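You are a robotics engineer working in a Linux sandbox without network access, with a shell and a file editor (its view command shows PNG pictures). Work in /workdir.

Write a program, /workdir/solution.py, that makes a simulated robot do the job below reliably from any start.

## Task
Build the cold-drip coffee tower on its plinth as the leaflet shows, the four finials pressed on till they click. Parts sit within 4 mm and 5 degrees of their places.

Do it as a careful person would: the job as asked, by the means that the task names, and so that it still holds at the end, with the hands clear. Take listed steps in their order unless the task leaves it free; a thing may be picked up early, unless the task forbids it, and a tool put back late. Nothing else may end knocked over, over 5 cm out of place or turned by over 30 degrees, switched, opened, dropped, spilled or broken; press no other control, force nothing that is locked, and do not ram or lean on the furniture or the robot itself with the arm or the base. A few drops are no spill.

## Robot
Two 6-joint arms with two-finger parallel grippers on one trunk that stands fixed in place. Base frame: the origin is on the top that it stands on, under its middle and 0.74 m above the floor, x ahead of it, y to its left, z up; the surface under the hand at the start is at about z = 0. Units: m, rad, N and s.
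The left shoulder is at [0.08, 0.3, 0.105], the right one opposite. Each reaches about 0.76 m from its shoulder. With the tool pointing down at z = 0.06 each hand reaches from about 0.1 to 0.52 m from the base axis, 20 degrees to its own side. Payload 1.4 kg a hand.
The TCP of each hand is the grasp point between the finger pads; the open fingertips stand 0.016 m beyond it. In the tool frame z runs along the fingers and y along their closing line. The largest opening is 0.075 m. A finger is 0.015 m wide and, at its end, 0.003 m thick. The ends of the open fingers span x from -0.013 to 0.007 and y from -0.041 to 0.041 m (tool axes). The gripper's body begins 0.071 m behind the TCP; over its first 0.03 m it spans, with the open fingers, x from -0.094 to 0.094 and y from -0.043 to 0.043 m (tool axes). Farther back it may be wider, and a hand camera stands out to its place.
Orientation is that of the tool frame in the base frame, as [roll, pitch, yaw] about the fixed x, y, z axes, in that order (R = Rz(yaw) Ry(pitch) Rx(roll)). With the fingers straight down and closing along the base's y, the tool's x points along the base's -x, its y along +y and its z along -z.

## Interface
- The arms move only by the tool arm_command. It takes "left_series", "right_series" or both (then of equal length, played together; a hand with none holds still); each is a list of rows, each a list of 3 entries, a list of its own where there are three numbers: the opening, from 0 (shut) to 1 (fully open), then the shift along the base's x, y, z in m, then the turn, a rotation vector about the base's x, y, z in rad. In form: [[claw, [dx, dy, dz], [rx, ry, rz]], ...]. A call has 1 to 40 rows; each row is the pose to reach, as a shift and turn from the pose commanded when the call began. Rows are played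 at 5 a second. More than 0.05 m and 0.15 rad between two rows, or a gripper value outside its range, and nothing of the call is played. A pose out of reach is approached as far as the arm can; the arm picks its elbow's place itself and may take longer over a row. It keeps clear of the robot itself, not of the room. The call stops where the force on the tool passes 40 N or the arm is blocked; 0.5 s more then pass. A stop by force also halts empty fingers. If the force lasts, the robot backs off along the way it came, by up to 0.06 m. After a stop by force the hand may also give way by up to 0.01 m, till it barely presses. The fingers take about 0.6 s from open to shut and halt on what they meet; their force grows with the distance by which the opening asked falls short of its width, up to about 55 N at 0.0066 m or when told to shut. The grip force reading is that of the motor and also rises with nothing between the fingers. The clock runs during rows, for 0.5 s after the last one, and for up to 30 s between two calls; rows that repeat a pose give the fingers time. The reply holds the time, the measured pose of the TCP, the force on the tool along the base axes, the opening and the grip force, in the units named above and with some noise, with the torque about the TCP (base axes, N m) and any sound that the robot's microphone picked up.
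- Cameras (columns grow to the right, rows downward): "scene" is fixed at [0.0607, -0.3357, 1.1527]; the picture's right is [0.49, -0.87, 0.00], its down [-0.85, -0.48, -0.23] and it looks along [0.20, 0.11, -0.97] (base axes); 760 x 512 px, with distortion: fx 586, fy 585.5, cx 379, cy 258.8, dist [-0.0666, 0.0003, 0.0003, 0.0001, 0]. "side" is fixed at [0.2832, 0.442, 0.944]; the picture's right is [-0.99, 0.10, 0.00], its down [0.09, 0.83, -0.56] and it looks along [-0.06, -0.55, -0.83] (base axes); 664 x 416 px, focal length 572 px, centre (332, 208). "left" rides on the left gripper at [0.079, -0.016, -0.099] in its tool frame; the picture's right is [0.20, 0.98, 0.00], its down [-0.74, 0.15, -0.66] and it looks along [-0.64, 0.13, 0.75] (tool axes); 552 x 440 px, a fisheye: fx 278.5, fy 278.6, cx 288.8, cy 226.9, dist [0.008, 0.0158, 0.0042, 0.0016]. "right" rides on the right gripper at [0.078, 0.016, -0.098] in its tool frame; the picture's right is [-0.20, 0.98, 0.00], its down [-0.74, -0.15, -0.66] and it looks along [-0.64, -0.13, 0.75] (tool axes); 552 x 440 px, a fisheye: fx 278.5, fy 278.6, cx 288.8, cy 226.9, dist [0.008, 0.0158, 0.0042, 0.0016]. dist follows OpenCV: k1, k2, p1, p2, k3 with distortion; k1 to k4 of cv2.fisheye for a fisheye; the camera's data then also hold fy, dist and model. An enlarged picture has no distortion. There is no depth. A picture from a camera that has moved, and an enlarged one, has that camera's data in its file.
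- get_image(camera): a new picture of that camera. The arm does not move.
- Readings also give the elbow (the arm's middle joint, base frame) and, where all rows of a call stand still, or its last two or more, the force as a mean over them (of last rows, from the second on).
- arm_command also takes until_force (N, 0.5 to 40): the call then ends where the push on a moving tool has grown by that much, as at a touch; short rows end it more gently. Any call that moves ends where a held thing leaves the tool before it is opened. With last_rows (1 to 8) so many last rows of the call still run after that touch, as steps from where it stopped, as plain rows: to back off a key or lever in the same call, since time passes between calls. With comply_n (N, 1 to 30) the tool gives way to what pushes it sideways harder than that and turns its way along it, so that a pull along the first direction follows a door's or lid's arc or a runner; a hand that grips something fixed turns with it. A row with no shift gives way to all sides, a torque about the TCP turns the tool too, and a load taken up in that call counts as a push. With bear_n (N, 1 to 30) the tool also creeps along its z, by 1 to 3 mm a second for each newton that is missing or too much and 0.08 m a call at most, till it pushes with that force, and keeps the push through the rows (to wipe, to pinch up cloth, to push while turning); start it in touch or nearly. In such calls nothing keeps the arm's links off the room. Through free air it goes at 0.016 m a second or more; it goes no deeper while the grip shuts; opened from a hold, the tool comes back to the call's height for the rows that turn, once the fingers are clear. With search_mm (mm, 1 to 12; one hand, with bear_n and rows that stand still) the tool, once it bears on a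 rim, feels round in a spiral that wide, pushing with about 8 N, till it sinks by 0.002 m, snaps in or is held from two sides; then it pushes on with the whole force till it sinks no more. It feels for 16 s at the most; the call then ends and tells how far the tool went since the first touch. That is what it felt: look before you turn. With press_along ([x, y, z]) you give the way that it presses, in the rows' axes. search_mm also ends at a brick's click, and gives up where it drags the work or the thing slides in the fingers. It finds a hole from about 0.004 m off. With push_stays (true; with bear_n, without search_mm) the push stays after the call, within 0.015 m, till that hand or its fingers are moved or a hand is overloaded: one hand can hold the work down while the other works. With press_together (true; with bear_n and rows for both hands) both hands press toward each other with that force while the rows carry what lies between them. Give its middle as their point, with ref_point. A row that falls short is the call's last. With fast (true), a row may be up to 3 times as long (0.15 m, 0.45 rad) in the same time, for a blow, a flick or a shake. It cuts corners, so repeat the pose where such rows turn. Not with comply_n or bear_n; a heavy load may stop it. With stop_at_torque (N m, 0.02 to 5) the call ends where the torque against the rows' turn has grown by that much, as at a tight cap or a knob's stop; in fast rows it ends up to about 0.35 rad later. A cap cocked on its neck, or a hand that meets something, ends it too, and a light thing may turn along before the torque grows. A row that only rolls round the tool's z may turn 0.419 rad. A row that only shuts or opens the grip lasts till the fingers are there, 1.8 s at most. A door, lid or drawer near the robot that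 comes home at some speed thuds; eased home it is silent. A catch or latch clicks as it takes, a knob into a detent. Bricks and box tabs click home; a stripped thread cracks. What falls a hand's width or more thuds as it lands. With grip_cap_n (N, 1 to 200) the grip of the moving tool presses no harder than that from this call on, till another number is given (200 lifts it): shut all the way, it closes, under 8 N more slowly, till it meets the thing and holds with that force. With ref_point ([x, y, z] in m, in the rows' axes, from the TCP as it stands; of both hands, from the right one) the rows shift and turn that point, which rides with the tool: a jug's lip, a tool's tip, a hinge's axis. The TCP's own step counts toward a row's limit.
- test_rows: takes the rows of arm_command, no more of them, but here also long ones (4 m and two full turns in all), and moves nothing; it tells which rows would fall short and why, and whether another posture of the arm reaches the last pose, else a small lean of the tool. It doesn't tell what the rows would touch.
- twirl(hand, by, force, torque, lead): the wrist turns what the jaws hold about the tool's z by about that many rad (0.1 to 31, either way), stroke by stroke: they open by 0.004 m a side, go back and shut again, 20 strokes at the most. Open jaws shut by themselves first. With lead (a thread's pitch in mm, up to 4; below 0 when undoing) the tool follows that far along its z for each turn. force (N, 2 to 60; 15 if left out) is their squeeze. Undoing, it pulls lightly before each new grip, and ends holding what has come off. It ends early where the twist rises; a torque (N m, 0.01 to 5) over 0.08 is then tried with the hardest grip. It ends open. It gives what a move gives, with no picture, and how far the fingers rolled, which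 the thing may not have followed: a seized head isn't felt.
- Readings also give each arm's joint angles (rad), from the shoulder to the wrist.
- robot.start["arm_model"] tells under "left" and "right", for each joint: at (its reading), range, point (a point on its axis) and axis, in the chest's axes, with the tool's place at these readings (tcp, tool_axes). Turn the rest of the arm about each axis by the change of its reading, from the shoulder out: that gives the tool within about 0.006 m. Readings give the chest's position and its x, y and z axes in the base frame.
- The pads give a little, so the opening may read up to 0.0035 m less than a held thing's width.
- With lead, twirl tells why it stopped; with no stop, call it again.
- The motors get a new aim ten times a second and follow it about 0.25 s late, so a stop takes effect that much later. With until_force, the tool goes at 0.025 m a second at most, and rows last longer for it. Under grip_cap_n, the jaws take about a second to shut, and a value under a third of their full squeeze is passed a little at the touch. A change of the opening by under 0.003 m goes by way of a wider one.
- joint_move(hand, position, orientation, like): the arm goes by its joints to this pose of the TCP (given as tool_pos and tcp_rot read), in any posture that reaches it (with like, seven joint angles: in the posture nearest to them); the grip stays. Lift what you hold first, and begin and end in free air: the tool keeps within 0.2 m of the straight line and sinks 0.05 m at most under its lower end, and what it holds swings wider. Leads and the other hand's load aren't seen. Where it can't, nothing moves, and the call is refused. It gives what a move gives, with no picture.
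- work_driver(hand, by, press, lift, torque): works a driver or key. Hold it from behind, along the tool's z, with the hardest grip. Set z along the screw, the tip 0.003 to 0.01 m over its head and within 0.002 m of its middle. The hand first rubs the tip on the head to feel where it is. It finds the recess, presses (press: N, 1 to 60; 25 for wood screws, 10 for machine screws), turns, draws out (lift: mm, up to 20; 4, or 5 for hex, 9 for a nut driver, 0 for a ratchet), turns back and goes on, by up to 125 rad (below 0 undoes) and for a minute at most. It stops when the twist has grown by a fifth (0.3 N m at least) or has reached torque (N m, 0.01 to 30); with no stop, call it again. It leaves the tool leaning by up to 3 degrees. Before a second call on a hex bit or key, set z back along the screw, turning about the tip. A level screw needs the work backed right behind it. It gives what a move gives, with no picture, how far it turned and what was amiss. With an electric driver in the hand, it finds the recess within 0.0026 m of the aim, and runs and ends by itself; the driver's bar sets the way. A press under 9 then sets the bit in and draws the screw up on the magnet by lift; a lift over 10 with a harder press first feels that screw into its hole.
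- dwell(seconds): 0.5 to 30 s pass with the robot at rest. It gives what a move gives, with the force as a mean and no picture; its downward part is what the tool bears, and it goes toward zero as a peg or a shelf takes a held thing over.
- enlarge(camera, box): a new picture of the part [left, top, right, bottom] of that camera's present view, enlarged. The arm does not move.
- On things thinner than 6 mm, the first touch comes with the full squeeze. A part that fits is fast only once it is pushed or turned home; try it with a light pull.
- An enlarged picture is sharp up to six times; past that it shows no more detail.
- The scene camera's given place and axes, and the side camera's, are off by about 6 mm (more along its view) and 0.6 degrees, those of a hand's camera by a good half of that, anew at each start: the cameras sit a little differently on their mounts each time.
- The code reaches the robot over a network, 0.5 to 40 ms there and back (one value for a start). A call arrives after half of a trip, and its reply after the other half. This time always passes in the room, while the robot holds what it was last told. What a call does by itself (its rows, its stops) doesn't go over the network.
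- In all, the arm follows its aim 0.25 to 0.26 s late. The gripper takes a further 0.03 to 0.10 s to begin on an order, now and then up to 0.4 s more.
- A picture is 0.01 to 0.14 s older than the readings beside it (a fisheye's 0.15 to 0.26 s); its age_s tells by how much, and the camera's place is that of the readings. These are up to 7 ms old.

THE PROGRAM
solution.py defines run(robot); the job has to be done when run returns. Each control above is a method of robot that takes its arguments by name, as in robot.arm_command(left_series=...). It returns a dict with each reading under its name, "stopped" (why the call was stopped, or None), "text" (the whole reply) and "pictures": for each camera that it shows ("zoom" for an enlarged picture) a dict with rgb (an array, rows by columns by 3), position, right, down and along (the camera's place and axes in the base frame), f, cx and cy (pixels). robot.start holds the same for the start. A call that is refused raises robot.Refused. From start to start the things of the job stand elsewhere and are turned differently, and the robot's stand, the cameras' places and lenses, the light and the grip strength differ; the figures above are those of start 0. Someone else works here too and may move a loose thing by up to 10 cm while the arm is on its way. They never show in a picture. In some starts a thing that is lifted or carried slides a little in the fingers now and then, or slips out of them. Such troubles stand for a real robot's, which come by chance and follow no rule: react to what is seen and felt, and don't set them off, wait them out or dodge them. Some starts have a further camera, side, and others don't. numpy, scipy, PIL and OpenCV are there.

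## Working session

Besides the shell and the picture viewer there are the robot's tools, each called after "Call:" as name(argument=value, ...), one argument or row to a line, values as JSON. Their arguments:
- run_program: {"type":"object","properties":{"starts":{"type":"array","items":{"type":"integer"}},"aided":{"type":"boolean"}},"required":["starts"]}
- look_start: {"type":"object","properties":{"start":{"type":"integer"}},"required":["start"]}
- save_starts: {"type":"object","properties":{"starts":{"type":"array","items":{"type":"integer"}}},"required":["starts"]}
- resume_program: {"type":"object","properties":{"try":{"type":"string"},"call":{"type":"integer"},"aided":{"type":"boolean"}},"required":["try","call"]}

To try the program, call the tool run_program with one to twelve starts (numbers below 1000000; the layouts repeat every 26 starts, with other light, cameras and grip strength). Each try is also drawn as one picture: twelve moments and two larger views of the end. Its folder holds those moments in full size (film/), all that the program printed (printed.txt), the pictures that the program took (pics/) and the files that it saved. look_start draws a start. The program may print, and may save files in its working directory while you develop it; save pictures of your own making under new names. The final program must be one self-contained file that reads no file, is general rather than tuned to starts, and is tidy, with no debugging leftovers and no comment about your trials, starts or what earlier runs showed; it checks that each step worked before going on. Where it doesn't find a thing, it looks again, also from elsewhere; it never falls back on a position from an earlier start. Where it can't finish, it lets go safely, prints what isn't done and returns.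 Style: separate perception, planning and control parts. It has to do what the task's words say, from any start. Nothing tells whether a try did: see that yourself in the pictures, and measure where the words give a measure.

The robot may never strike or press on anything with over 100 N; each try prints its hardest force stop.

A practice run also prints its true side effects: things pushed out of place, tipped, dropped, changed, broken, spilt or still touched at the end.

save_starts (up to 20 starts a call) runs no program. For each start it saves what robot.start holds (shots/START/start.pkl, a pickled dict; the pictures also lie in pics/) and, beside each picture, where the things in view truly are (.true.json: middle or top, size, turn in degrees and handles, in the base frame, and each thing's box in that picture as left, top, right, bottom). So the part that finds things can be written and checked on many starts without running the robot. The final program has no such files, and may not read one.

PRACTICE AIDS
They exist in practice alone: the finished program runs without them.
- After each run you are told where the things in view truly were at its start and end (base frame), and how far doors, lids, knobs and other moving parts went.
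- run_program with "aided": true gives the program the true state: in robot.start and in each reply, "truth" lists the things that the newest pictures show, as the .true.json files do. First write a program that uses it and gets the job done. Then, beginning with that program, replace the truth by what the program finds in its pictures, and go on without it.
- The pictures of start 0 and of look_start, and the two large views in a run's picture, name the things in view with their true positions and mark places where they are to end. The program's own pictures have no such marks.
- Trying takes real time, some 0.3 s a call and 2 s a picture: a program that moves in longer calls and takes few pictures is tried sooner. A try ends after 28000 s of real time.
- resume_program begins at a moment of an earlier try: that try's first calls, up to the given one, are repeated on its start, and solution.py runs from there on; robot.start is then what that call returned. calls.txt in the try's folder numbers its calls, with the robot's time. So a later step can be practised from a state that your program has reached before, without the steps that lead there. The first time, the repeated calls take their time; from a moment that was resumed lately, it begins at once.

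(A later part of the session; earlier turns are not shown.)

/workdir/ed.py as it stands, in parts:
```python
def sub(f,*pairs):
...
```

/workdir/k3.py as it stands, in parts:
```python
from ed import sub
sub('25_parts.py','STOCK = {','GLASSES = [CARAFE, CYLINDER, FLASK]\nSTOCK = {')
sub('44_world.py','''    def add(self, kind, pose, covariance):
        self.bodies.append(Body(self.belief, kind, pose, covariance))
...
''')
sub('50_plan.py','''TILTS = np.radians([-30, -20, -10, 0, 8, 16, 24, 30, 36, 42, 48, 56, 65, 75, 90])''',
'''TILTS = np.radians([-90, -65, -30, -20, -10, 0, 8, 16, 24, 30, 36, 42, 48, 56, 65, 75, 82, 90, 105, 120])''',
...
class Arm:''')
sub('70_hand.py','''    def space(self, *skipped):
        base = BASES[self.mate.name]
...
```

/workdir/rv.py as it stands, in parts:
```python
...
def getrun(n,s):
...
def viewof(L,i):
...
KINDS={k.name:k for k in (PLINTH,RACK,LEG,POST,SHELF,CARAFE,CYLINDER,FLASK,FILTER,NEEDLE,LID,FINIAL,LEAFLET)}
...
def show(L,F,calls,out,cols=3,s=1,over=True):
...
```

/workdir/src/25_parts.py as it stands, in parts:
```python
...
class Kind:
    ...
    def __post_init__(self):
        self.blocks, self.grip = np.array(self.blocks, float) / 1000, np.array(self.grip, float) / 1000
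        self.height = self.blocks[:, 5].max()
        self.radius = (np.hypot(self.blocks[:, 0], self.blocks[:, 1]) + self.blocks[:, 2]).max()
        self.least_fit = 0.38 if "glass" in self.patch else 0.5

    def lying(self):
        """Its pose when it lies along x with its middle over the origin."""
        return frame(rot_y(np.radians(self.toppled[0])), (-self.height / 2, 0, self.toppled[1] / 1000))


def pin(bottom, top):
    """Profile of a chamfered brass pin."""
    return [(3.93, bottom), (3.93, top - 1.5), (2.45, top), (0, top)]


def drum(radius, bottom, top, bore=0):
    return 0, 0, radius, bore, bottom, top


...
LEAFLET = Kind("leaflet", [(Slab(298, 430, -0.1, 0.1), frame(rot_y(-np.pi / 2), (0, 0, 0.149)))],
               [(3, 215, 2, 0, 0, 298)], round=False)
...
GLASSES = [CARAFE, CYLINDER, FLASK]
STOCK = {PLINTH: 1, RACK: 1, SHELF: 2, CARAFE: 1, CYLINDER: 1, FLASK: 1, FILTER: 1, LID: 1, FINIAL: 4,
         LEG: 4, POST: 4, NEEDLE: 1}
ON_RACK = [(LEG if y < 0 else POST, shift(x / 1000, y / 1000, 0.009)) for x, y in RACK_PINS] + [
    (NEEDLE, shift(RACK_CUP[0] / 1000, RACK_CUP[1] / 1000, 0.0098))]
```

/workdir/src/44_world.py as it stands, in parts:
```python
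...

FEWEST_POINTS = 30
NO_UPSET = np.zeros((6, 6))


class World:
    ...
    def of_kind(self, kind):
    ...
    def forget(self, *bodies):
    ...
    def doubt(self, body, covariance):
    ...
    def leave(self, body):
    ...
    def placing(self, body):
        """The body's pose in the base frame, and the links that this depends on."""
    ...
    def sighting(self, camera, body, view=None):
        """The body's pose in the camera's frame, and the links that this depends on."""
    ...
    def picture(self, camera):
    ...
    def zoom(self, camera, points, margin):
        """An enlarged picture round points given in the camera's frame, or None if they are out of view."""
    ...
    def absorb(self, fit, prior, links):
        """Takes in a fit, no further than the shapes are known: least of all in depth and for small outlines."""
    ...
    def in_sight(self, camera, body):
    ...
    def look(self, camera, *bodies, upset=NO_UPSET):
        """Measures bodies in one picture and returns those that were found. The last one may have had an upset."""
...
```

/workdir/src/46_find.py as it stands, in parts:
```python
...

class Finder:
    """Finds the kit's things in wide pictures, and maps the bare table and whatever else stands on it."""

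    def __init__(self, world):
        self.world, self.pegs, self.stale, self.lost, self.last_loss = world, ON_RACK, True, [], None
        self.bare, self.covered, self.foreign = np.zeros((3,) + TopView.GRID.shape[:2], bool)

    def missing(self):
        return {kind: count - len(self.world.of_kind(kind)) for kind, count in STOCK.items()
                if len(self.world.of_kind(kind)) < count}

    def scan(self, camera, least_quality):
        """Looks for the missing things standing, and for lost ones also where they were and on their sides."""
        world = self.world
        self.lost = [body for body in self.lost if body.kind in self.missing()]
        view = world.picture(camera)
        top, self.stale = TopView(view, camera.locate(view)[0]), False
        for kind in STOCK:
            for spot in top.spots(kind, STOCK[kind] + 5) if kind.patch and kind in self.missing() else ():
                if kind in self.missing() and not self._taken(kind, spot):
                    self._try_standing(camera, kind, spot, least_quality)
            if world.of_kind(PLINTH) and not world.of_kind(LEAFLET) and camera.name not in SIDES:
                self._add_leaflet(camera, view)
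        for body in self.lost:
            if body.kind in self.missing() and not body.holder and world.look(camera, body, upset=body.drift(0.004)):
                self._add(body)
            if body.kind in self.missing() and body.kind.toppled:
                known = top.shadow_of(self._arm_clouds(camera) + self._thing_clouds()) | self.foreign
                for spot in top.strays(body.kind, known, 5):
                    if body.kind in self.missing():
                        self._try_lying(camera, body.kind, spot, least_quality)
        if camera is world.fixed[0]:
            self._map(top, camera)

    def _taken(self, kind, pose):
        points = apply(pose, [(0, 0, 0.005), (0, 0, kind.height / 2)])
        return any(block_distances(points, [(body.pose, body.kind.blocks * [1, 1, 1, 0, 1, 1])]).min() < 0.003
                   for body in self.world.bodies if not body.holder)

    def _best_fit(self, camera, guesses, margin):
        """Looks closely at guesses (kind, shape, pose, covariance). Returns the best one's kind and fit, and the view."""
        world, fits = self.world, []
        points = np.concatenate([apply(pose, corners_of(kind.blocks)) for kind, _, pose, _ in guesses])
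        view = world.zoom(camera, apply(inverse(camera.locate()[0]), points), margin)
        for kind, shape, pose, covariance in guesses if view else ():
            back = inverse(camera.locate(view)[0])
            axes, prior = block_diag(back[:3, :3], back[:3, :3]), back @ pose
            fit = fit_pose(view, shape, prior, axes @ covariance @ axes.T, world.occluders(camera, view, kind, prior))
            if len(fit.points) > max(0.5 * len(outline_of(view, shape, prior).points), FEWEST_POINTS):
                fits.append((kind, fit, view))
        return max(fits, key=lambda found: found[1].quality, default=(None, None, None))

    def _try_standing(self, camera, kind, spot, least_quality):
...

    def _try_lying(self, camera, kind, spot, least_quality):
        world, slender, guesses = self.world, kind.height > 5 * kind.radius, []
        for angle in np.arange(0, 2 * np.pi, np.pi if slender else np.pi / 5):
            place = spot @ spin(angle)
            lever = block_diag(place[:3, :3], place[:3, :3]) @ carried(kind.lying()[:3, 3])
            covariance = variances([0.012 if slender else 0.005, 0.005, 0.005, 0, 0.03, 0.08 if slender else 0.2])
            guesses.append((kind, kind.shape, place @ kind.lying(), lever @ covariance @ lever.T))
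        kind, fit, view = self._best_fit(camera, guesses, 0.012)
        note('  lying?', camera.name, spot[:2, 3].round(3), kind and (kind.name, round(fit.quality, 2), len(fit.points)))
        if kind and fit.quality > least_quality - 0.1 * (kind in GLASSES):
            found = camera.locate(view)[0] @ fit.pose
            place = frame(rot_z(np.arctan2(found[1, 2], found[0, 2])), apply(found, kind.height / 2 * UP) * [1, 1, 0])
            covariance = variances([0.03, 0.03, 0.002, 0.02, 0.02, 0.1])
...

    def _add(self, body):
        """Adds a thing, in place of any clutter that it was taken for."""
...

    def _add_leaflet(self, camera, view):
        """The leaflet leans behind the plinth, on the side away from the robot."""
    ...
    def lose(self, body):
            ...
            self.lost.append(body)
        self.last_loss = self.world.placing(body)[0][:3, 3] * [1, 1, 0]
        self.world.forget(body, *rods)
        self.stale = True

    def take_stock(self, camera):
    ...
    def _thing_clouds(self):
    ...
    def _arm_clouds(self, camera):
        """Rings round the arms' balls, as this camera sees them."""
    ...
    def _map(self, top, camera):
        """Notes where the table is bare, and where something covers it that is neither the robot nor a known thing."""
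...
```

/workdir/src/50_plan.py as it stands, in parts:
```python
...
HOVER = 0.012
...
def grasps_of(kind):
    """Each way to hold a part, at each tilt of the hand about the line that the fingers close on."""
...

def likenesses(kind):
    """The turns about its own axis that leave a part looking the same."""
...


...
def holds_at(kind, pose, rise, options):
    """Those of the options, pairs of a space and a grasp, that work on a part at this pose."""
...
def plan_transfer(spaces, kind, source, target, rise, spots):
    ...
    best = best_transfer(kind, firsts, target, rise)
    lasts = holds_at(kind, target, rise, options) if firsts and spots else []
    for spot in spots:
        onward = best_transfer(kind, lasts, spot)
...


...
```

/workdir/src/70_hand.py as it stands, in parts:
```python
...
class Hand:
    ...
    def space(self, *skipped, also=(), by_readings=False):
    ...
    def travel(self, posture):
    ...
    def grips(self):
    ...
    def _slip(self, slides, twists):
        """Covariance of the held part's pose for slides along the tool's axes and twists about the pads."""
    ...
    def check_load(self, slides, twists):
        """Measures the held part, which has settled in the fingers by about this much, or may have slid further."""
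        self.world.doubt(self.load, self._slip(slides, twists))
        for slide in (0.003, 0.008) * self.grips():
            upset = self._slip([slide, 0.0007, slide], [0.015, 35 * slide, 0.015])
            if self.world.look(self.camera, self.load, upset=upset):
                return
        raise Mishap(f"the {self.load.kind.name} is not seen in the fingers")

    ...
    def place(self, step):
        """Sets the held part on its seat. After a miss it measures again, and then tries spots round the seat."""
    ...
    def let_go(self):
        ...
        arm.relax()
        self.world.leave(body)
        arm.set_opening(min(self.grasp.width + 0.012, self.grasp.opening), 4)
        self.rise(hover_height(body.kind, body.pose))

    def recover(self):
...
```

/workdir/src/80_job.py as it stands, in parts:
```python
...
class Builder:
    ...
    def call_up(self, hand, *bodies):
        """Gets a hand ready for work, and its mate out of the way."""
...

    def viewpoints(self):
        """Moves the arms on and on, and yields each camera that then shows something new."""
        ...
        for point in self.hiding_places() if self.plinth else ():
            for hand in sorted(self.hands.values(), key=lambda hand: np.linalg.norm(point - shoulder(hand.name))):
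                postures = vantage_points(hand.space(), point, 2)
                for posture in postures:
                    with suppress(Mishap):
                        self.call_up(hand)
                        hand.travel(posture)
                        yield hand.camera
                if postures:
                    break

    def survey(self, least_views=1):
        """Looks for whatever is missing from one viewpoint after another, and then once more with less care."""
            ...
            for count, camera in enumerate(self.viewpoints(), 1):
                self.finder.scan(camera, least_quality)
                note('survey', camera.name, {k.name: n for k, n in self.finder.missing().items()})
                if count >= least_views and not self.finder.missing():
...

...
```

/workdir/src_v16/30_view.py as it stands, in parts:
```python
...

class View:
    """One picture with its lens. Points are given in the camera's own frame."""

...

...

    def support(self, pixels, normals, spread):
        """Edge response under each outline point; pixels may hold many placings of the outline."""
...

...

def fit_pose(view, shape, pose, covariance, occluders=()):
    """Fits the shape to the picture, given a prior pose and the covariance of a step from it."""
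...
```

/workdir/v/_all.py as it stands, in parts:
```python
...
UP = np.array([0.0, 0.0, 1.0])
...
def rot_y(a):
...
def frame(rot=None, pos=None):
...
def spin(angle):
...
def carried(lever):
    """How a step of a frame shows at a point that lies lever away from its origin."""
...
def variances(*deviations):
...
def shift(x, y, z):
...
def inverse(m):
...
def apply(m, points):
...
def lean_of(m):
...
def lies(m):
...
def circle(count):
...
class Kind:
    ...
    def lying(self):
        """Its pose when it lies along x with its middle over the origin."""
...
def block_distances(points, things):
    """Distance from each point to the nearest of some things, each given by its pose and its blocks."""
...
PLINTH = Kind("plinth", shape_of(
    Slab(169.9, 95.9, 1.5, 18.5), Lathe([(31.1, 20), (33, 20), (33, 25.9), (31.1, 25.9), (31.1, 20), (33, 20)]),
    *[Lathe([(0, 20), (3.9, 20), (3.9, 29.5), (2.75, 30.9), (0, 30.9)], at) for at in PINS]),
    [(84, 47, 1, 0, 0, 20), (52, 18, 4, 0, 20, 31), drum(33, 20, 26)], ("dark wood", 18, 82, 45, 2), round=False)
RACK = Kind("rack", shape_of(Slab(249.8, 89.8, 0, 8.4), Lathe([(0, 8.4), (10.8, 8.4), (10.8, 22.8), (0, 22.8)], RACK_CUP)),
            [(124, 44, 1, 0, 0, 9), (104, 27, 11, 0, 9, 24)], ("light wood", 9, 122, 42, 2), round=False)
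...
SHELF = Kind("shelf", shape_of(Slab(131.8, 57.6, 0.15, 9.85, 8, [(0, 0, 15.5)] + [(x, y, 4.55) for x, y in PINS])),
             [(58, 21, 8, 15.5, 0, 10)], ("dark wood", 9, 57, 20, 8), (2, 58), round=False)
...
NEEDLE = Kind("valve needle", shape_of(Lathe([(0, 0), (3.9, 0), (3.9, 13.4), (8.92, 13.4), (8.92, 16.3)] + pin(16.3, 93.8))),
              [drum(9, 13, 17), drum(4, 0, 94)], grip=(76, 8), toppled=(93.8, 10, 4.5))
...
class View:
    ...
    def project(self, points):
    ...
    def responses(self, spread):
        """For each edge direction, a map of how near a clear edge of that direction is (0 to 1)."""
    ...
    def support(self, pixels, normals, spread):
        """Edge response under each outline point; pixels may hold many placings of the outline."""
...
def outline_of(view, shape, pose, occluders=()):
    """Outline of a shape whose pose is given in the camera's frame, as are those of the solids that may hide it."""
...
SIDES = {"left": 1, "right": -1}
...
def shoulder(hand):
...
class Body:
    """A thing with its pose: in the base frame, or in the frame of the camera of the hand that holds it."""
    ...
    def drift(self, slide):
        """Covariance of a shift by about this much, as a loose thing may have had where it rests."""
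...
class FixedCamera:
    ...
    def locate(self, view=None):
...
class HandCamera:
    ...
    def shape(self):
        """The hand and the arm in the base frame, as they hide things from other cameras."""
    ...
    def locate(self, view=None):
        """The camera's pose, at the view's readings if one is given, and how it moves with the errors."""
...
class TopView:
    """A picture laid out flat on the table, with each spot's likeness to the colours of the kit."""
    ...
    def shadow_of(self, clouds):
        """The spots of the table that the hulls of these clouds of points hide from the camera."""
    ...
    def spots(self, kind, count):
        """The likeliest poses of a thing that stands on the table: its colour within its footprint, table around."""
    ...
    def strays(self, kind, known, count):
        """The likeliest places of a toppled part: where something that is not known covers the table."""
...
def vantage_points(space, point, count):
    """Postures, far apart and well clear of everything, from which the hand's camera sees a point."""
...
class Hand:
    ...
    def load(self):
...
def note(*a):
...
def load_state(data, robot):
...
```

```bash
cd /workdir && cat > m2.py <<'E'
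from rv import *
class R: pass
def floor_under(points, boards):
    levels = np.arange(0.002, 0.21, 0.002)
    heights = np.zeros(len(points))
    for pose, blocks in boards:
        top = pose[2,3] + blocks[0,5]
        inside = block_distances(points*[1,1,0] + (top-0.002)*UP, [(pose, blocks[:1]*[1,1,1,0,1,1])]) < 0
        heights = np.maximum(heights, inside*top)
    return heights
def propose(view, back, kind, centre, things, boards, count, mask=None, spread=2):
    cells = centre + np.c_[np.mgrid[-0.14:0.14:0.002, -0.14:0.14:0.002].reshape(2,-1).T, np.zeros(140*140)]
    cells = cells[np.linalg.norm(cells-centre,axis=1)<0.14]
    cells[:,2]=floor_under(cells,boards)
    rests=[np.eye(4)]*(kind is not NEEDLE)+[spin(a)@kind.lying() for a in np.arange(0,2*np.pi,np.pi/36) if kind.toppled]
    if not kind.round: rests=[spin(a) for a in np.arange(0,np.pi,np.pi/36)]
    view.responses(1);found=[]
    anchors=view.project(apply(back,cells)).astype(np.float32);mid=view.project(apply(back,centre))
    for rest in rests:
        line=outline_of(view,kind.shape,back@shift(*centre)@rest)
        if len(line.points)<20: continue
        some=np.random.default_rng(0).permutation(len(line.points))[:100]
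        if rest[2,2]>.9:
            pts=apply(inverse(back),line.points[some])-centre
            px=view.project(apply(back,(cells[:,None]+pts).reshape(-1,3))).reshape(len(cells),-1,2)
        else: px=anchors[:,None]+(line.pixels[some]-mid).astype(np.float32)
        sc=view.support(px,line.normals[some],spread).mean(axis=1)
        for k in range(4):
            i=sc.argmax();found.append((sc[i],shift(*cells[i])@rest));sc[np.linalg.norm(cells-cells[i],axis=1)<0.015]=0
    found.sort(key=lambda f:-f[0]);out=[]
    for s,p in found:
        m=apply(p,kind.height/2*UP)
        if all(np.linalg.norm(m-apply(q,kind.height/2*UP))>.02 or abs(p[:3,2]@q[:3,2])<.9 for _,q in out): out.append((s,p))
    return out[:count]
for d in pickle.load(open('v/drops.pkl','rb')):
    if d['kind'] not in sys.argv[1].split(','): continue
    s=d['s'];L=load(17,s);b=load_state(open(sorted(glob.glob(f'runs/017_start{s}/state_*'))[0],'rb').read(),R())
    kind=KINDS[d['kind']];w=b.world
    res=[]
    for cam in w.fixed:
        i=next((j for j in range(d['c']-1,min(d['c']+40,len(L['log']))) if L['log'][j]['name']=='get_image' and L['log'][j]['args']['camera']==cam.name),None)
        if i is None: continue
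        v=viewof(L,i);back=inverse(cam.pose);v.responses(1)
        if len(sys.argv)>2:
            mask=np.ones(v.rgb.shape[:2],np.float32)
            for x in w.bodies:
                px=np.rint(outline_of(v,x.kind.shape,back@x.pose).pixels).astype(int);mask[px[:,1],px[:,0]]=0
            mask=cv2.erode(mask,np.ones((3,3)))
            v._responses={0:[m*mask for m in v._responses[0]]}
        boards=[(x.pose,x.kind.blocks) for x in w.bodies if x.kind in (PLINTH,RACK,SHELF)]
        t=time.time();P=propose(v,back,kind,d['loss']*[1,1,0],None,boards,30,spread=int(sys.argv[3]) if len(sys.argv)>3 else 1)
        ok=[k for k,(sc,p) in enumerate(P) if np.linalg.norm(apply(p,kind.height/2*UP)-d['t']['centre'])<.016 and lies(p)==(d['t']['tilt']>45)]
        res.append('%s rank %s %.2f/%.2f'%(cam.name,ok[:1],P[ok[0]][0] if ok else 0,P[0][0] if P else 0))
    print(s,d['c'],d['kind'][-6:],d['t']['tilt'],d['t']['centre'][2],*res,'%.1fs'%(time.time()-t))
E
(python3 m2.py "wooden leg,brass post,valve needle" > v/o1.txt &  python3 m2.py "wooden leg,brass post,valve needle" m > v/o2.txt; wait); cat v/o1.txt; echo; cut -d' ' -f1,2,6- v/o2.txt
```

```text
70 92 en leg 104 0.016 scene rank [29] 0.27/0.61 side rank [18] 0.46/0.73 5.4s
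72 93 en leg 0 0.053 scene rank [4] 0.47/0.59 side rank [] 0.00/0.65 4.8s
72 529 needle 98 0.01 scene rank [5] 0.51/0.61 4.9s
72 573 s post 0 0.049 scene rank [0] 0.55/0.55 side rank [6] 0.52/0.65 4.8s
73 94 s post 0 0.049 scene rank [0] 0.62/0.62 side rank [1] 0.65/0.68 4.6s
73 154 en leg 0 0.053 scene rank [0] 0.66/0.66 side rank [1] 0.68/0.68 5.3s
73 361 s post 0 0.058 scene rank [4] 0.50/0.69 side rank [] 0.00/0.69 5.9s
74 261 needle 94 0.007 scene rank [0] 0.54/0.54 5.8s
75 96 s post 90 0.007 scene rank [0] 0.76/0.76 5.6s
75 464 en leg 90 0.009 scene rank [0] 0.67/0.67 5.8s
75 544 needle 94 0.007 scene rank [1] 0.58/0.60 side rank [2] 0.54/0.62 7.0s
76 98 needle 94 0.007 scene rank [0] 0.58/0.58 6.1s
77 87 s post 90 0.007 scene rank [0] 0.69/0.69 side rank [2] 0.68/0.71 6.3s
77 274 s post 90 0.007 scene rank [0] 0.64/0.64 side rank [23] 0.38/0.76 6.4s
77 474 needle 94 0.007 scene rank [0] 0.57/0.57 5.5s
80 93 s post 0 0.058 scene rank [] 0.00/0.58 side rank [] 0.00/0.81 5.9s
84 95 s post 90 0.007 scene rank [0] 0.67/0.67 6.1s
84 293 needle 94 0.007 scene rank [0] 0.65/0.65 side rank [7] 0.50/0.58 7.0s
84 682 en leg 0 0.053 scene rank [1] 0.54/0.58 side rank [5] 0.54/0.66 5.8s
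94 190 en leg 0 0.053 scene rank [0] 0.65/0.65 side rank [0] 0.66/0.66 5.5s
94 410 s post 75 0.019 scene rank [] 0.00/0.66 side rank [0] 0.66/0.66 6.2s
94 650 s post 0 0.058 scene rank [9] 0.50/0.65 side rank [11] 0.55/0.69 4.9s
95 95 s post 0 0.058 scene rank [] 0.00/0.60 side rank [4] 0.60/0.71 5.1s
95 386 en leg 90 0.009 scene rank [0] 0.65/0.65 5.0s
95 502 s post 81 0.023 scene rank [] 0.00/0.64 side rank [] 0.00/0.72 5.1s

70 92 0.016 scene rank [12] 0.20/0.37 side rank [25] 0.22/0.42 5.3s
72 93 0.053 scene rank [0] 0.32/0.32 side rank [2] 0.35/0.39 4.8s
72 529 scene rank [0] 0.49/0.49 4.9s
72 573 0.049 scene rank [2] 0.46/0.51 side rank [3] 0.49/0.61 4.8s
73 94 0.049 scene rank [0] 0.62/0.62 side rank [1] 0.65/0.68 5.0s
73 154 0.053 scene rank [0] 0.66/0.66 side rank [0] 0.68/0.68 5.9s
73 361 0.058 scene rank [] 0.00/0.69 side rank [] 0.00/0.64 5.4s
74 261 scene rank [0] 0.54/0.54 5.4s
75 96 0.007 scene rank [0] 0.72/0.72 5.6s
75 464 0.009 scene rank [0] 0.64/0.64 5.8s
75 544 scene rank [2] 0.53/0.59 side rank [0] 0.53/0.53 5.3s
76 98 scene rank [0] 0.51/0.51 5.8s
77 87 0.007 scene rank [0] 0.65/0.65 side rank [0] 0.68/0.68 5.4s
77 274 0.007 scene rank [0] 0.50/0.50 side rank [] 0.00/0.76 5.3s
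77 474 scene rank [0] 0.57/0.57 5.3s
80 93 0.058 scene rank [1] 0.20/0.27 side rank [] 0.00/0.58 5.6s
84 95 0.007 scene rank [0] 0.67/0.67 4.9s
84 293 scene rank [0] 0.57/0.57 side rank [3] 0.44/0.51 6.1s
84 682 0.053 scene rank [0] 0.40/0.40 side rank [] 0.00/0.47 6.0s
94 190 0.053 scene rank [0] 0.65/0.65 side rank [0] 0.66/0.66 6.0s
94 410 0.019 scene rank [] 0.00/0.60 side rank [0] 0.56/0.56 5.2s
94 650 0.058 scene rank [7] 0.27/0.35 side rank [] 0.00/0.43 6.1s
95 95 0.058 scene rank [0] 0.30/0.30 side rank [6] 0.37/0.48 5.1s
95 386 0.009 scene rank [0] 0.64/0.64 5.4s
95 502 0.023 scene rank [] 0.00/0.64 side rank [] 0.00/0.71 6.0s
```

```bash
cd /workdir && grep -n -m1 -B16 -A12 "MISHAP" runs/017_start84/notes.txt | cut -c1-140; echo ----; grep -A60 "FELL finial" runs/017_start80/notes.txt | grep -v "lying?" | cut -c1-140 | head -40; grep -B12 "FELL finial" runs/017_start80/notes.txt | cut -c1-140
```

```text
1-27 survey scene {'finial': 2}
2-37 survey scene {'finial': 1}
3-39 survey side {}
4-47     see le plinth 0.74 914 [  1.6 -13.2   2.4] [-22.  14.  58.]
5-51     see le plinth 0.75 923 [1.7 2.1 0.2] [-1.  3.  7.]
6-55     see le plinth 0.74 904 [-0.1  0.5 -0.6] [ 5.  5. -0.]
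7-59     see le plinth 0.75 820 [-0.7  2.1 -2.4] [11. -5. -2.]
8-63     see le plinth 0.79 930 [-0.5  0.   0.6] [-1. -4.  1.]
9-66 STEP brass post left 0.71 36 0.014 True 
10-69     see le rack 0.77 131 [ 1.1  0.6 -1.3] [-9.  9.  3.]
11-70     see le brass post 0.82 171 [ 0.3 -0.1 -0.1] [-0.  2. -1.]
12-72     see le brass post 0.82 160 [ 0.  -0.8 -0.6] [-3.  2. -0.]
13-74    settle 0.9 [ 0.5 -0.4 -1.  -0.8 -6.  -1.4]
14-75   grip brass post 0.0126 50.6
15:75 MISHAP the brass post is not seen in the fingers
16-81   heard thud
17-81 MISHAP injected drop
18-82   LOST brass post 0.0 [0.195 0.296 0.297]
19-95 FELL brass post [([0.202, 0.264, 0.007], 90, -92.0)]
20-100   lying? scene [0.195 0.265] ('brass post', 0.79, 268)
21-100 survey scene {}
22-104 STEP brass post left 0.09 90 0.014 (array([0.492, 0.419]), np.True_) LYING
23-107     see le brass post 0.86 241 [-1.4  1.4 -3.9] [-1. -4. -4.]
24-109     see le brass post 0.84 269 [-0.8  0.1 -0.5] [ 0. 10.  2.]
25-111     see le brass post 0.83 270 [-0.2 -0.6  1.2] [ 2. 17.  5.]
26-112    settle 2.8 [ 1.6 -1.3 -3.6 -0.5  3.   4.1]
27-113    settle 2.6 [ 1.5 -1.1 -3.6 -5.2 -7.4 -0.3]
----
581 FELL finial []
587 survey scene {}
591     see le plinth 0.71 916 [-3.4 -2.5  0.5] [-3.  6. -1.]
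592     see le plinth 0.71 916 [-0.   0.7  0.4] [-0. -0.  0.]
594 STEP finial right 0.99 36 0.019 True 
597     see ri finial 0.40 88 [-1.5  1.   0.2] [-2.  1.  0.]
598     see ri finial 0.40 88 [-1.   0.8 -0.1] [-1.  2.  0.]
598 MISHAP the finial is not where it was
615 survey scene {}
619     see le plinth 0.71 916 [-5.7 -1.2 -0.5] [ 0.  3. -6.]
620     see le plinth 0.70 916 [-0.   0.2  0.1] [-0. -0.  0.]
622 STEP finial right 0.99 36 0.019 True 
625     see ri finial 0.42 88 [ 0.6  0.4 -0.5] [-4.  2.  0.]
626     see ri finial 0.41 87 [ 0.3  0.5 -0.4] [-0.  1.  0.]
626 MISHAP the finial is not where it was
643 survey scene {}
647     see le plinth 0.71 916 [-5.5 -2.  -0.7] [-1.  5. -5.]
648     see le plinth 0.71 916 [0.  0.2 0.1] [-0. -0.  0.]
650 STEP finial right 0.99 36 0.019 True 
653     see ri finial 0.39 88 [-0.3  0.6 -0.4] [-3.  1.  0.]
654     see ri finial 0.39 88 [-0.7  0.6 -0.3] [-1.  1.  0.]
654 MISHAP the finial is not where it was
671 survey scene {}
675     see le plinth 0.71 916 [-3.4 -1.7  1.3] [-3.  4. -3.]
676     see le plinth 0.71 916 [ 0.1 -0.4 -0.3] [0. 0. 0.]
678 STEP finial right 0.99 36 0.019 True 
681     see ri finial 0.40 88 [-0.5  0.8 -0.4] [-0.  2.  0.]
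682     see ri finial 0.39 88 [-0.4  0.8 -0.4] [2. 1. 0.]
682 MISHAP the finial is not where it was
699 survey scene {}
703     see le plinth 0.71 916 [-2.1 -0.6 -0.6] [ 0.  3. -1.]
704     see le plinth 0.71 916 [-0.   0.6  0.5] [-0. -0.  0.]
706 STEP finial right 0.99 36 0.019 True 
709     see ri finial 0.37 88 [-0.7  0.8 -0.3] [0. 2. 0.]
710     see ri finial 0.40 88 [-1.1  0.9 -0. ] [1. 1. 0.]
710 MISHAP the finial is not where it was
727 survey scene {}
731     see le plinth 0.71 916 [-0.   0.2 -0.5] [-0.  3.  1.]
732     see le plinth 0.70 916 [0.1 0.  0.1] [ 0. -0.  0.]
734 STEP finial right 0.99 36 0.019 True 
550 STEP finial right 0.98 36 0.019 True 
553     see ri finial 0.97 89 [ 1.  -0.3 -2. ] [-4. -4.  1.]
555     see ri finial 0.88 89 [ 0.4 -0.2 -0.5] [-4. -2.  0.]
557     see ri finial 0.67 86 [0.2 0.3 0.7] [-3.  3.  0.]
558    settle 2.2 [ 2.   0.9  0.1  0.9 -8.7 -0.4]
559    settle 0.8 [ 0.6  0.4 -0.3 -4.8 -1.7  7.7]
560   grip finial 0.0175 51.3
561     see ri finial* 0.82 67 [-0.2 -0.7  0.7] [-7.  4.  2.]
563     see ri finial* 0.84 64 [-1.   0.   0.4] [-3. 19.  2.]
566   heard thud
566 MISHAP injected drop
568   LOST finial 0.0 [ 0.321 -0.341  0.201]
581 FELL finial []
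```

```bash
cd /workdir && grep -B22 -A8 "FELL lid" runs/017_start74/notes.txt | cut -c1-140; echo ---; grep -A40 "FELL carafe" runs/017_start77/notes.txt | cut -c1-140 | head -20
```

```text
311     see ri valve needle* 0.70 223 [-0.1  0.1 -0.1] [  2. -12.   0.]
311 ERECT valve needle 0.5 [([0.259, -0.216, 0.317], 3)]
311 MISHAP there is no room to put the valve needle down
321     see ri valve needle* 0.70 222 [-0.2  0.  -0.1] [ 0. -7. -0.]
321 ERECT valve needle 0.6 [([0.259, -0.215, 0.318], 3)]
321 MISHAP there is no room to put the valve needle down
331     see ri valve needle* 0.70 222 [-0.   0.  -0.1] [ 1. -8. -0.]
331 ERECT valve needle 1.0 [([0.258, -0.215, 0.315], 3)]
331 MISHAP there is no room to put the valve needle down
341     see ri valve needle* 0.72 222 [-0. -0. -0.] [-0. -7. -0.]
341 ERECT valve needle 0.2 [([0.258, -0.217, 0.317], 3)]
341 MISHAP there is no room to put the valve needle down
344 MISHAP the valve needle sits in the fingers so that it cannot be put there
347 MISHAP the valve needle sits in the fingers so that it cannot be put there
350 MISHAP the valve needle sits in the fingers so that it cannot be put there
353 MISHAP the valve needle sits in the fingers so that it cannot be put there
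356 MISHAP the valve needle sits in the fingers so that it cannot be put there
359 MISHAP the valve needle sits in the fingers so that it cannot be put there
362 MISHAP the valve needle sits in the fingers so that it cannot be put there
368   heard thud, thud
368 MISHAP injected drop
370   LOST valve needle 0.0 [ 0.206 -0.147  0.491]
384 FELL lid [([0.262, -0.612, 0.012], 0, -95.0)]
387   lying? scene [-0.078 -0.275] ('valve needle', 0.3, 264)
388   lying? scene [0.294 0.565] ('valve needle', 0.43, 275)
389   lying? scene [0.414 0.673] ('valve needle', 0.33, 244)
390   lying? scene [0.351 0.565] ('valve needle', 0.32, 269)
391   lying? scene [0.396 0.604] ('valve needle', 0.3, 250)
392   lying? scene [-0.078 -0.275] ('valve needle', 0.32, 238)
393   lying? scene [0.294 0.565] ('valve needle', 0.43, 275)
394   lying? scene [0.414 0.673] ('valve needle', 0.33, 244)
---
550 FELL carafe [([0.263, 0.09, 0.051], 0, -14.0)]
554 MISHAP the carafe is not seen in the fingers
555   LOST carafe 0.0 [0.253 0.096 0.099]
575   lying? scene [-0.3    0.364] ('carafe', 0.0, 401)
576   lying? scene [0.702 0.721] ('carafe', 0.07, 113)
577   lying? scene [0.138 0.37 ] ('carafe', 0.3, 260)
578   lying? scene [-0.231  0.313] ('carafe', 0.01, 401)
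579   lying? scene [-0.258  0.34 ] ('carafe', 0.01, 442)
579 survey scene {'carafe': 1}
589   lying? scene [-0.3    0.364] ('carafe', 0.01, 401)
590   lying? scene [0.702 0.721] ('carafe', 0.06, 114)
591   lying? scene [-0.231  0.313] ('carafe', 0.01, 442)
592   lying? scene [-0.258  0.34 ] ('carafe', 0.01, 442)
593   lying? scene [-0.204  0.286] ('carafe', 0.01, 401)
593 survey scene {'carafe': 1}
600   lying? side [0.516 0.724] ('carafe', 0.26, 401)
601   lying? side [0.348 0.691] ('carafe', 0.29, 442)
602   lying? side [0.408 0.748] ('carafe', 0.18, 400)
603   lying? side [ 0.426 -0.452] ('carafe', 0.13, 401)
604   lying? side [ 0.621 -0.452] ('carafe', 0.18, 400)
```

```bash
cd /workdir && cat > m3.py <<'E'
from rv import *
L,F=getrun(17,80)
show(L,F,[597,553],'v/a.png',cols=2,s=1)
im=cv2.imread('v/a.png');z=[cv2.resize(viewof(L,i).rgb[...,::-1],(552,440)) for i in range(581,588) if L['log'][i]['name']=='enlarge'][-2:]
L,F=getrun(17,84);z.append(viewof(L,71).rgb[...,::-1])
cv2.imwrite('v/a.png',cv2.resize(np.hstack([im]+z[-2:]),None,fx=.7,fy=.7))
E
python3 m3.py
```

```text
Traceback (most recent call last):
  File "/workdir/m3.py", line 6, in <module>
    cv2.imwrite('v/a.png',cv2.resize(np.hstack([im]+z[-2:]),None,fx=.7,fy=.7))
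                                     ~~~~~~~~~^^^^^^^^^^^^^
ValueError: all the input array dimensions except for the concatenation axis must match exactly, but along dimension 0, the array at index 0 has size 440 and the array at index 2 has size 552
```

View /workdir/v/a.png

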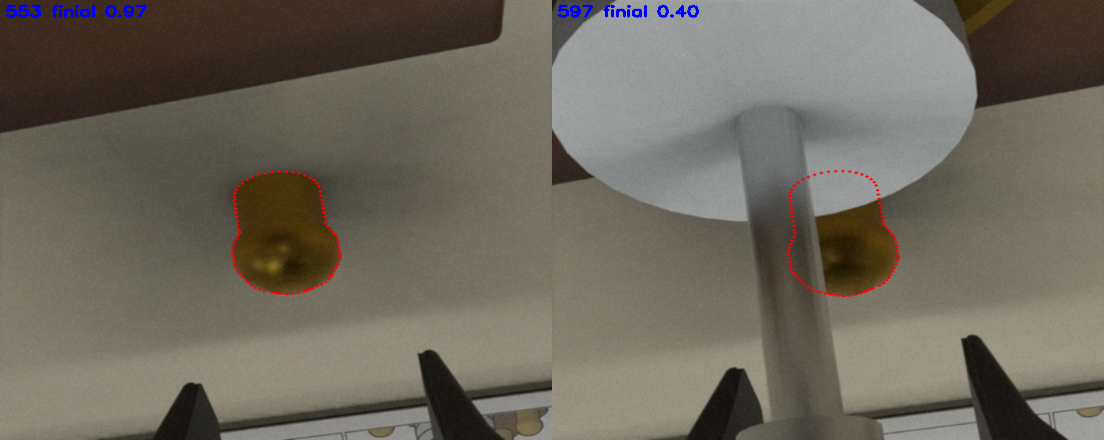

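```bash
cd /workdir && cp -r src src_v17 && cat > p1.py <<'E'
from ed import sub
sub('30_view.py','''    def support(self, pixels, normals, spread):''','''    def ignore(self, pixels, reach):
        """Blanks out the edges round some pixels."""
        self.responses(1)
        mask = np.ones(self.rgb.shape[:2], np.uint8)
        mask[tuple(np.rint(pixels).astype(int).T[::-1])] = 0
        mask = cv2.erode(mask, np.ones((2 * reach + 1,) * 2))
        self._responses = {0: [response * mask for response in self._responses[0]]}

    def support(self, pixels, normals, spread):''',
'''def fit_pose(view''','''def sweep_pose(view, shape, poses, shifts, spread):
    """The share of edges under a shape's outline, for each of some poses (rows) with each of some shifts (columns)."""
    middle, scores = np.mean([pose[:3, 3] for pose in poses], axis=0), np.zeros((len(poses), len(shifts)))
    anchors, slopes = np.float32(view.project(middle + shifts)), np.float32(view.slopes(middle + shifts))
    for row, pose in zip(scores, poses):
        line = outline_of(view, shape, pose)
        if len(line.points) >= FEWEST_POINTS:
            some = np.random.default_rng(0).permutation(len(line.points))[:120]
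            pixels = anchors[:, None] + np.float32(line.points[some] - middle) @ np.swapaxes(slopes, 1, 2)
            row[:] = view.support(pixels, line.normals[some], spread).mean(axis=1)
    return scores


def fit_pose(view''',
'''class View:''','''FEWEST_POINTS = 30


class View:''')
sub('44_world.py','FEWEST_POINTS = 30\n','')
sub('25_parts.py','''    def lying(self):
        """Its pose when it lies along x with its middle over the origin."""
        return frame(rot_y(np.radians(self.toppled[0])), (-self.height / 2, 0, self.toppled[1] / 1000))
''','''    def lying(self):
        """Its pose when it lies along x with its middle over the origin."""
        return frame(rot_y(np.radians(self.toppled[0])), (-self.height / 2, 0, self.toppled[1] / 1000))

    def rests(self, count):
        """Its poses at rest over the origin, standing and lying, at so many turns about the vertical."""
        spins = [spin(2 * np.pi * k / count) for k in range(count)]
        standing_up = spins[:1 if self.round else count // 2] * (self is not NEEDLE)
        return standing_up + [turned @ self.lying() for turned in spins if self.toppled]

    def middle(self, pose):
        return apply(pose, self.height / 2 * UP)
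''','''        self.height = self.blocks[:, 5].max()
''','''        self.height, self.bulk = self.blocks[:, 5].max(), self.blocks * [1, 1, 1, 0, 1, 1]
''','''        self.least_fit = 0.38 if "glass" in self.patch else 0.5
''','''        self.least_fit, self.slender = 0.38 if "glass" in self.patch else 0.5, self.height > 5 * self.radius
''')
s=open('src/46_find.py').read()
a=s.index('    def scan(');b=s.index('    def _best_fit')
s=s[:a]+'''    def scan(self, camera, least_quality):
        """Adds the missing things that stand on the table. Returns the suspects for lost parts, the likeliest first."""
        world, suspects = self.world, []
        self.lost = [body for body in self.lost if body.kind in self.missing()]
        view = world.picture(camera)
        top, self.stale = TopView(view, camera.locate(view)[0]), False
        for kind in STOCK:
            for spot in top.spots(kind, STOCK[kind] + 5) if kind.patch and kind in self.missing() else ():
                if kind in self.missing() and not self._taken(kind.middle(spot), world.bodies):
                    self._try_standing(camera, kind, spot, least_quality)
            if world.of_kind(PLINTH) and not world.of_kind(LEAFLET) and camera.name not in SIDES:
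                self._add_leaflet(camera, view)
        for body in self.lost:
            if body.kind in self.missing():
                suspects += self._suspects(camera, top, body, least_quality - 0.1 * (body.kind in GLASSES))
        if camera is world.fixed[0]:
            self._map(top, camera)
        return suspects

    @staticmethod
    def _taken(point, bodies):
        things = [(body.pose, body.kind.bulk) for body in bodies if not body.holder]
        return bool(things) and block_distances([point, point * [1, 1, 0.2]], things).min() < 0.003

'''+s[b:]
a=s.index('    def _try_lying');b=s.index('    def _add(self')
s=s[:a]+'''    def _suspects(self, camera, top, lost, least_quality):
        """Fits of a lost part: where it was, where something strange covers the table, and where its outline shows."""
        world, kind, suspects = self.world, lost.kind, []
        hidden = top.shadow_of(self._arm_clouds(camera)) | self.foreign
        groups = [[(lost.pose, lost.drift(0.004))]]
        for spot in top.strays(kind, hidden | top.shadow_of(self._thing_clouds()), 5) if kind.toppled else ():
            slides, twist = ((0.012, 0.005), 0.08) if kind.slender else ((0.005, 0.005), 0.2)
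            groups.append([fallen(spot, rest, slides, twist) for rest in kind.rests(2 if kind.slender else 10)])
        if camera.name not in SIDES:
            groups += [[guess] for guess in self._outline_guesses(camera, lost, hidden)]
        fits = [self._best_fit(camera, [(kind, kind.shape, *guess) for guess in group], 0.012) for group in groups]
        parts = [body for body in world.bodies if body.kind.round]
        for _, fit, view in sorted((found for found in fits if found[0]), key=lambda found: -found[1].quality):
            pose = camera.locate(view)[0] @ fit.pose
            note('  fallen?', camera.name, kind.name, kind.middle(pose).round(3), round(np.degrees(lean_of(pose))), round(fit.quality, 2), len(fit.points))
            known = any(alike(kind, pose, other.pose) for other in self.refuted + suspects if other.kind is kind)
            if fit.quality > least_quality and not known and not self._taken(kind.middle(pose), parts):
                suspects.append(Body(world.belief, kind, pose, variances([0.03, 0.03, 0.006], [0.15] * 3)))
                world.absorb(fit, *world.sighting(camera, suspects[-1], view))
        return suspects

    def _outline_guesses(self, camera, lost, hidden):
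        """The poses at rest, near where a part was lost, at which most of its outline lies on unexplained edges."""
        world, kind, centre = self.world, lost.kind, lost.kind.middle(lost.pose) * [1, 1, 0]
        cells = TopView.GRID[(np.linalg.norm(TopView.GRID - centre[:2], axis=2) < self.FALL_RANGE) & ~hidden]
        back = inverse(camera.locate()[0])
        view = world.zoom(camera, apply(back, centre + self.FALL_RANGE * circle(16)), 0.02)
        if not view or not len(cells):
            return []
        outlines = [outline_of(view, body.kind.shape, world.sighting(camera, body)[0]) for body in world.bodies]
        pixel = np.linalg.norm(apply(back, centre)) / view.focal[0]
        view.ignore(np.concatenate([line.pixels for line in outlines]), int(0.0012 / pixel) + 1)
        cells, rests = np.c_[cells, floor_under(cells, world.bodies)], kind.rests(72)
        scores = sweep_pose(view, kind.shape, [back @ frame(pos=centre) @ rest for rest in rests],
                            (cells - centre) @ back[:3, :3].T, int(0.002 / pixel) + 1)
        guesses, axes = [], np.array([rest[:3, 2] for rest in rests])
        for _ in range(6):
            rest, cell = np.unravel_index(scores.argmax(), scores.shape)
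            guesses.append(fallen(frame(pos=cells[cell]), rests[rest], (0.003, 0.003), 0.04))
            scores[np.ix_(np.abs(axes @ axes[rest]) > 0.95, np.linalg.norm(cells - cells[cell], axis=1) < 0.016)] = 0
        return guesses

    def settle(self, suspect, confirmed):
        """Keeps a suspect as the part that was lost, or remembers it as a false lead."""
        self.world.forget(suspect)
        (self._add if confirmed else self.refuted.append)(suspect)

'''+s[b:]
s=s.replace('''class Finder:
    """Finds the kit's things in wide pictures, and maps the bare table and whatever else stands on it."""

    def __init__(self, world):
        self.world, self.pegs, self.stale, self.lost, self.last_loss = world, ON_RACK, True, [], None
''','''def floor_under(spots, bodies):
    """The height of the table, or of the highest board, under each spot."""
    heights = np.zeros(len(spots))
    for body in (body for body in bodies if body.kind in (PLINTH, RACK, SHELF) and not body.holder):
        top = body.pose[2, 3] + body.kind.bulk[0, 5]
        over = block_distances(np.c_[spots, np.full(len(spots), top - 0.002)], [(body.pose, body.kind.bulk[:1])]) < 0
        heights = np.maximum(heights, top * over)
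    return heights


def fallen(place, rest, slides, twist):
    """The pose and covariance of a part that rests at about this place, perhaps propped up by something."""
    lever = block_diag(place[:3, :3], place[:3, :3]) @ carried(rest[:3, 3])
    return place @ rest, lever @ variances(slides, [0.004, 0.1, 0.1, twist]) @ lever.T


def alike(kind, a, b):
    return np.linalg.norm(kind.middle(a) - kind.middle(b)) < 0.012 and a[:3, 2] @ b[:3, 2] > 0.95


class Finder:
    """Finds the kit's things in wide pictures, and maps the bare table and whatever else stands on it."""
    FALL_RANGE = 0.14

    def __init__(self, world):
        self.world, self.pegs, self.stale, self.lost, self.refuted = world, ON_RACK, True, [], []
        self.last_loss = None
''')
s=s.replace("[(body.pose, body.kind.blocks * [1, 1, 1, 0, 1, 1])]\n        world.clutter","[(body.pose, body.kind.bulk)]\n        world.clutter")
s=s.replace('''        self.last_loss = self.world.placing(body)[0][:3, 3] * [1, 1, 0]
        self.world.forget(body, *rods)
        self.stale = True
''','''        self.world.leave(body)
        self.world.forget(body, *rods)
        self.stale, self.last_loss = True, body.pose[:3, 3] * [1, 1, 0]
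''')
open('src/46_find.py','w').write(s)
sub('80_job.py','''                self.finder.scan(camera, least_quality)
''','''                for suspect in self.finder.scan(camera, least_quality):
                    if suspect.kind in self.finder.missing():
                        self.finder.settle(suspect, self.confirm(suspect))
''','''    def survey(self''','''    def confirm(self, suspect):
        """Whether a hand's camera finds a suspect from two sides, which also tells just how it rests."""
        point, outcomes = suspect.kind.middle(suspect.pose), []
        self.world.bodies.append(suspect)
        for hand, posture in self.close_views(point, 4):
            with suppress(Mishap):
                self.call_up(hand)
                hand.travel(posture)
                if self.world.in_sight(hand.camera, suspect):
                    outcomes.append(bool(self.world.look(hand.camera, suspect, upset=suspect.drift(0.004))))
            if 2 in (outcomes.count(True), outcomes.count(False)):
                break
        note('  confirm', suspect.kind.name, outcomes, suspect.kind.middle(suspect.pose).round(3), round(np.degrees(lean_of(suspect.pose))))
        return outcomes.count(True) > outcomes.count(False)

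    def survey(self''','''            for hand in sorted(self.hands.values(), key=lambda hand: np.linalg.norm(point - shoulder(hand.name))):
                postures = vantage_points(hand.space(), point, 2)
                for posture in postures:
                    with suppress(Mishap):
                        self.call_up(hand)
                        hand.travel(posture)
                        yield hand.camera
                if postures:
                    break
''','''            for hand, posture in self.close_views(point, 2):
                with suppress(Mishap):
                    self.call_up(hand)
                    hand.travel(posture)
                    yield hand.camera
''','''    def viewpoints(self):''','''    def close_views(self, point, count):
        """Pairs of a hand and a posture in which its camera sees a point, for the nearer hand if it has any."""
        hands = sorted(self.hands.values(), key=lambda hand: np.linalg.norm(point - shoulder(hand.name)))
        views = [(hand, posture) for hand in hands for posture in vantage_points(hand.space(), point, count)]
        return views[:count]

    def viewpoints(self):''')
sub('70_hand.py','''        self.world.doubt(self.load, self._slip(slides, twists))
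        for slide in (0.003, 0.008) * self.grips():
''','''        self.world.doubt(self.load, self._slip(slides, twists))
        if self.grips() and not self.world.in_sight(self.camera, self.load):
            return
        for slide in (0.003, 0.008, 0.016) * self.grips():
''',"[0.015, 35 * slide, 0.015]","[0.015, min(35 * slide, 0.3), 0.015]")
sub('50_plan.py','''    lasts = holds_at(kind, target, rise, options) if firsts and spots else []
''','''    if spots and kind.slender and lies(source):
        firsts += holds_at(kind, source, 2 * HOVER, itertools.product(spaces, lower_grasps(kind)))
    lasts = holds_at(kind, target, rise, options) if firsts and spots else []
''','''def likenesses(kind):''','''def lower_grasps(kind):
    """Grasps nearer to the foot of a rod, by which it can be drawn out of a tight place."""
    for grasp, drop in itertools.product(grasps_of(kind), (0.024, 0.047)):
        for flip in (np.eye(4), frame(rot_y(np.pi), 2 * (kind.grip[0] + 0.006) * UP)):
            yield replace(grasp, pose=shift(0, 0, -drop) @ flip @ grasp.pose, merit=0.7 * grasp.merit)


def likenesses(kind):''')
E
python3 p1.py && grep -n "height / 2 \* UP" src/*.py | cut -c1-140
```

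```text
src/25_parts.py:39:        return apply(pose, self.height / 2 * UP)
src/44_world.py:81:        back, middle = inverse(camera.locate(view)[0]), apply(pose, kind.height / 2 * UP)
src/44_world.py:87:            centre = apply(other, body.kind.height / 2 * UP)
src/70_hand.py:70:            postures = vantage_points(self.space(), apply(body.pose, body.kind.height / 2 * UP), 5)
```

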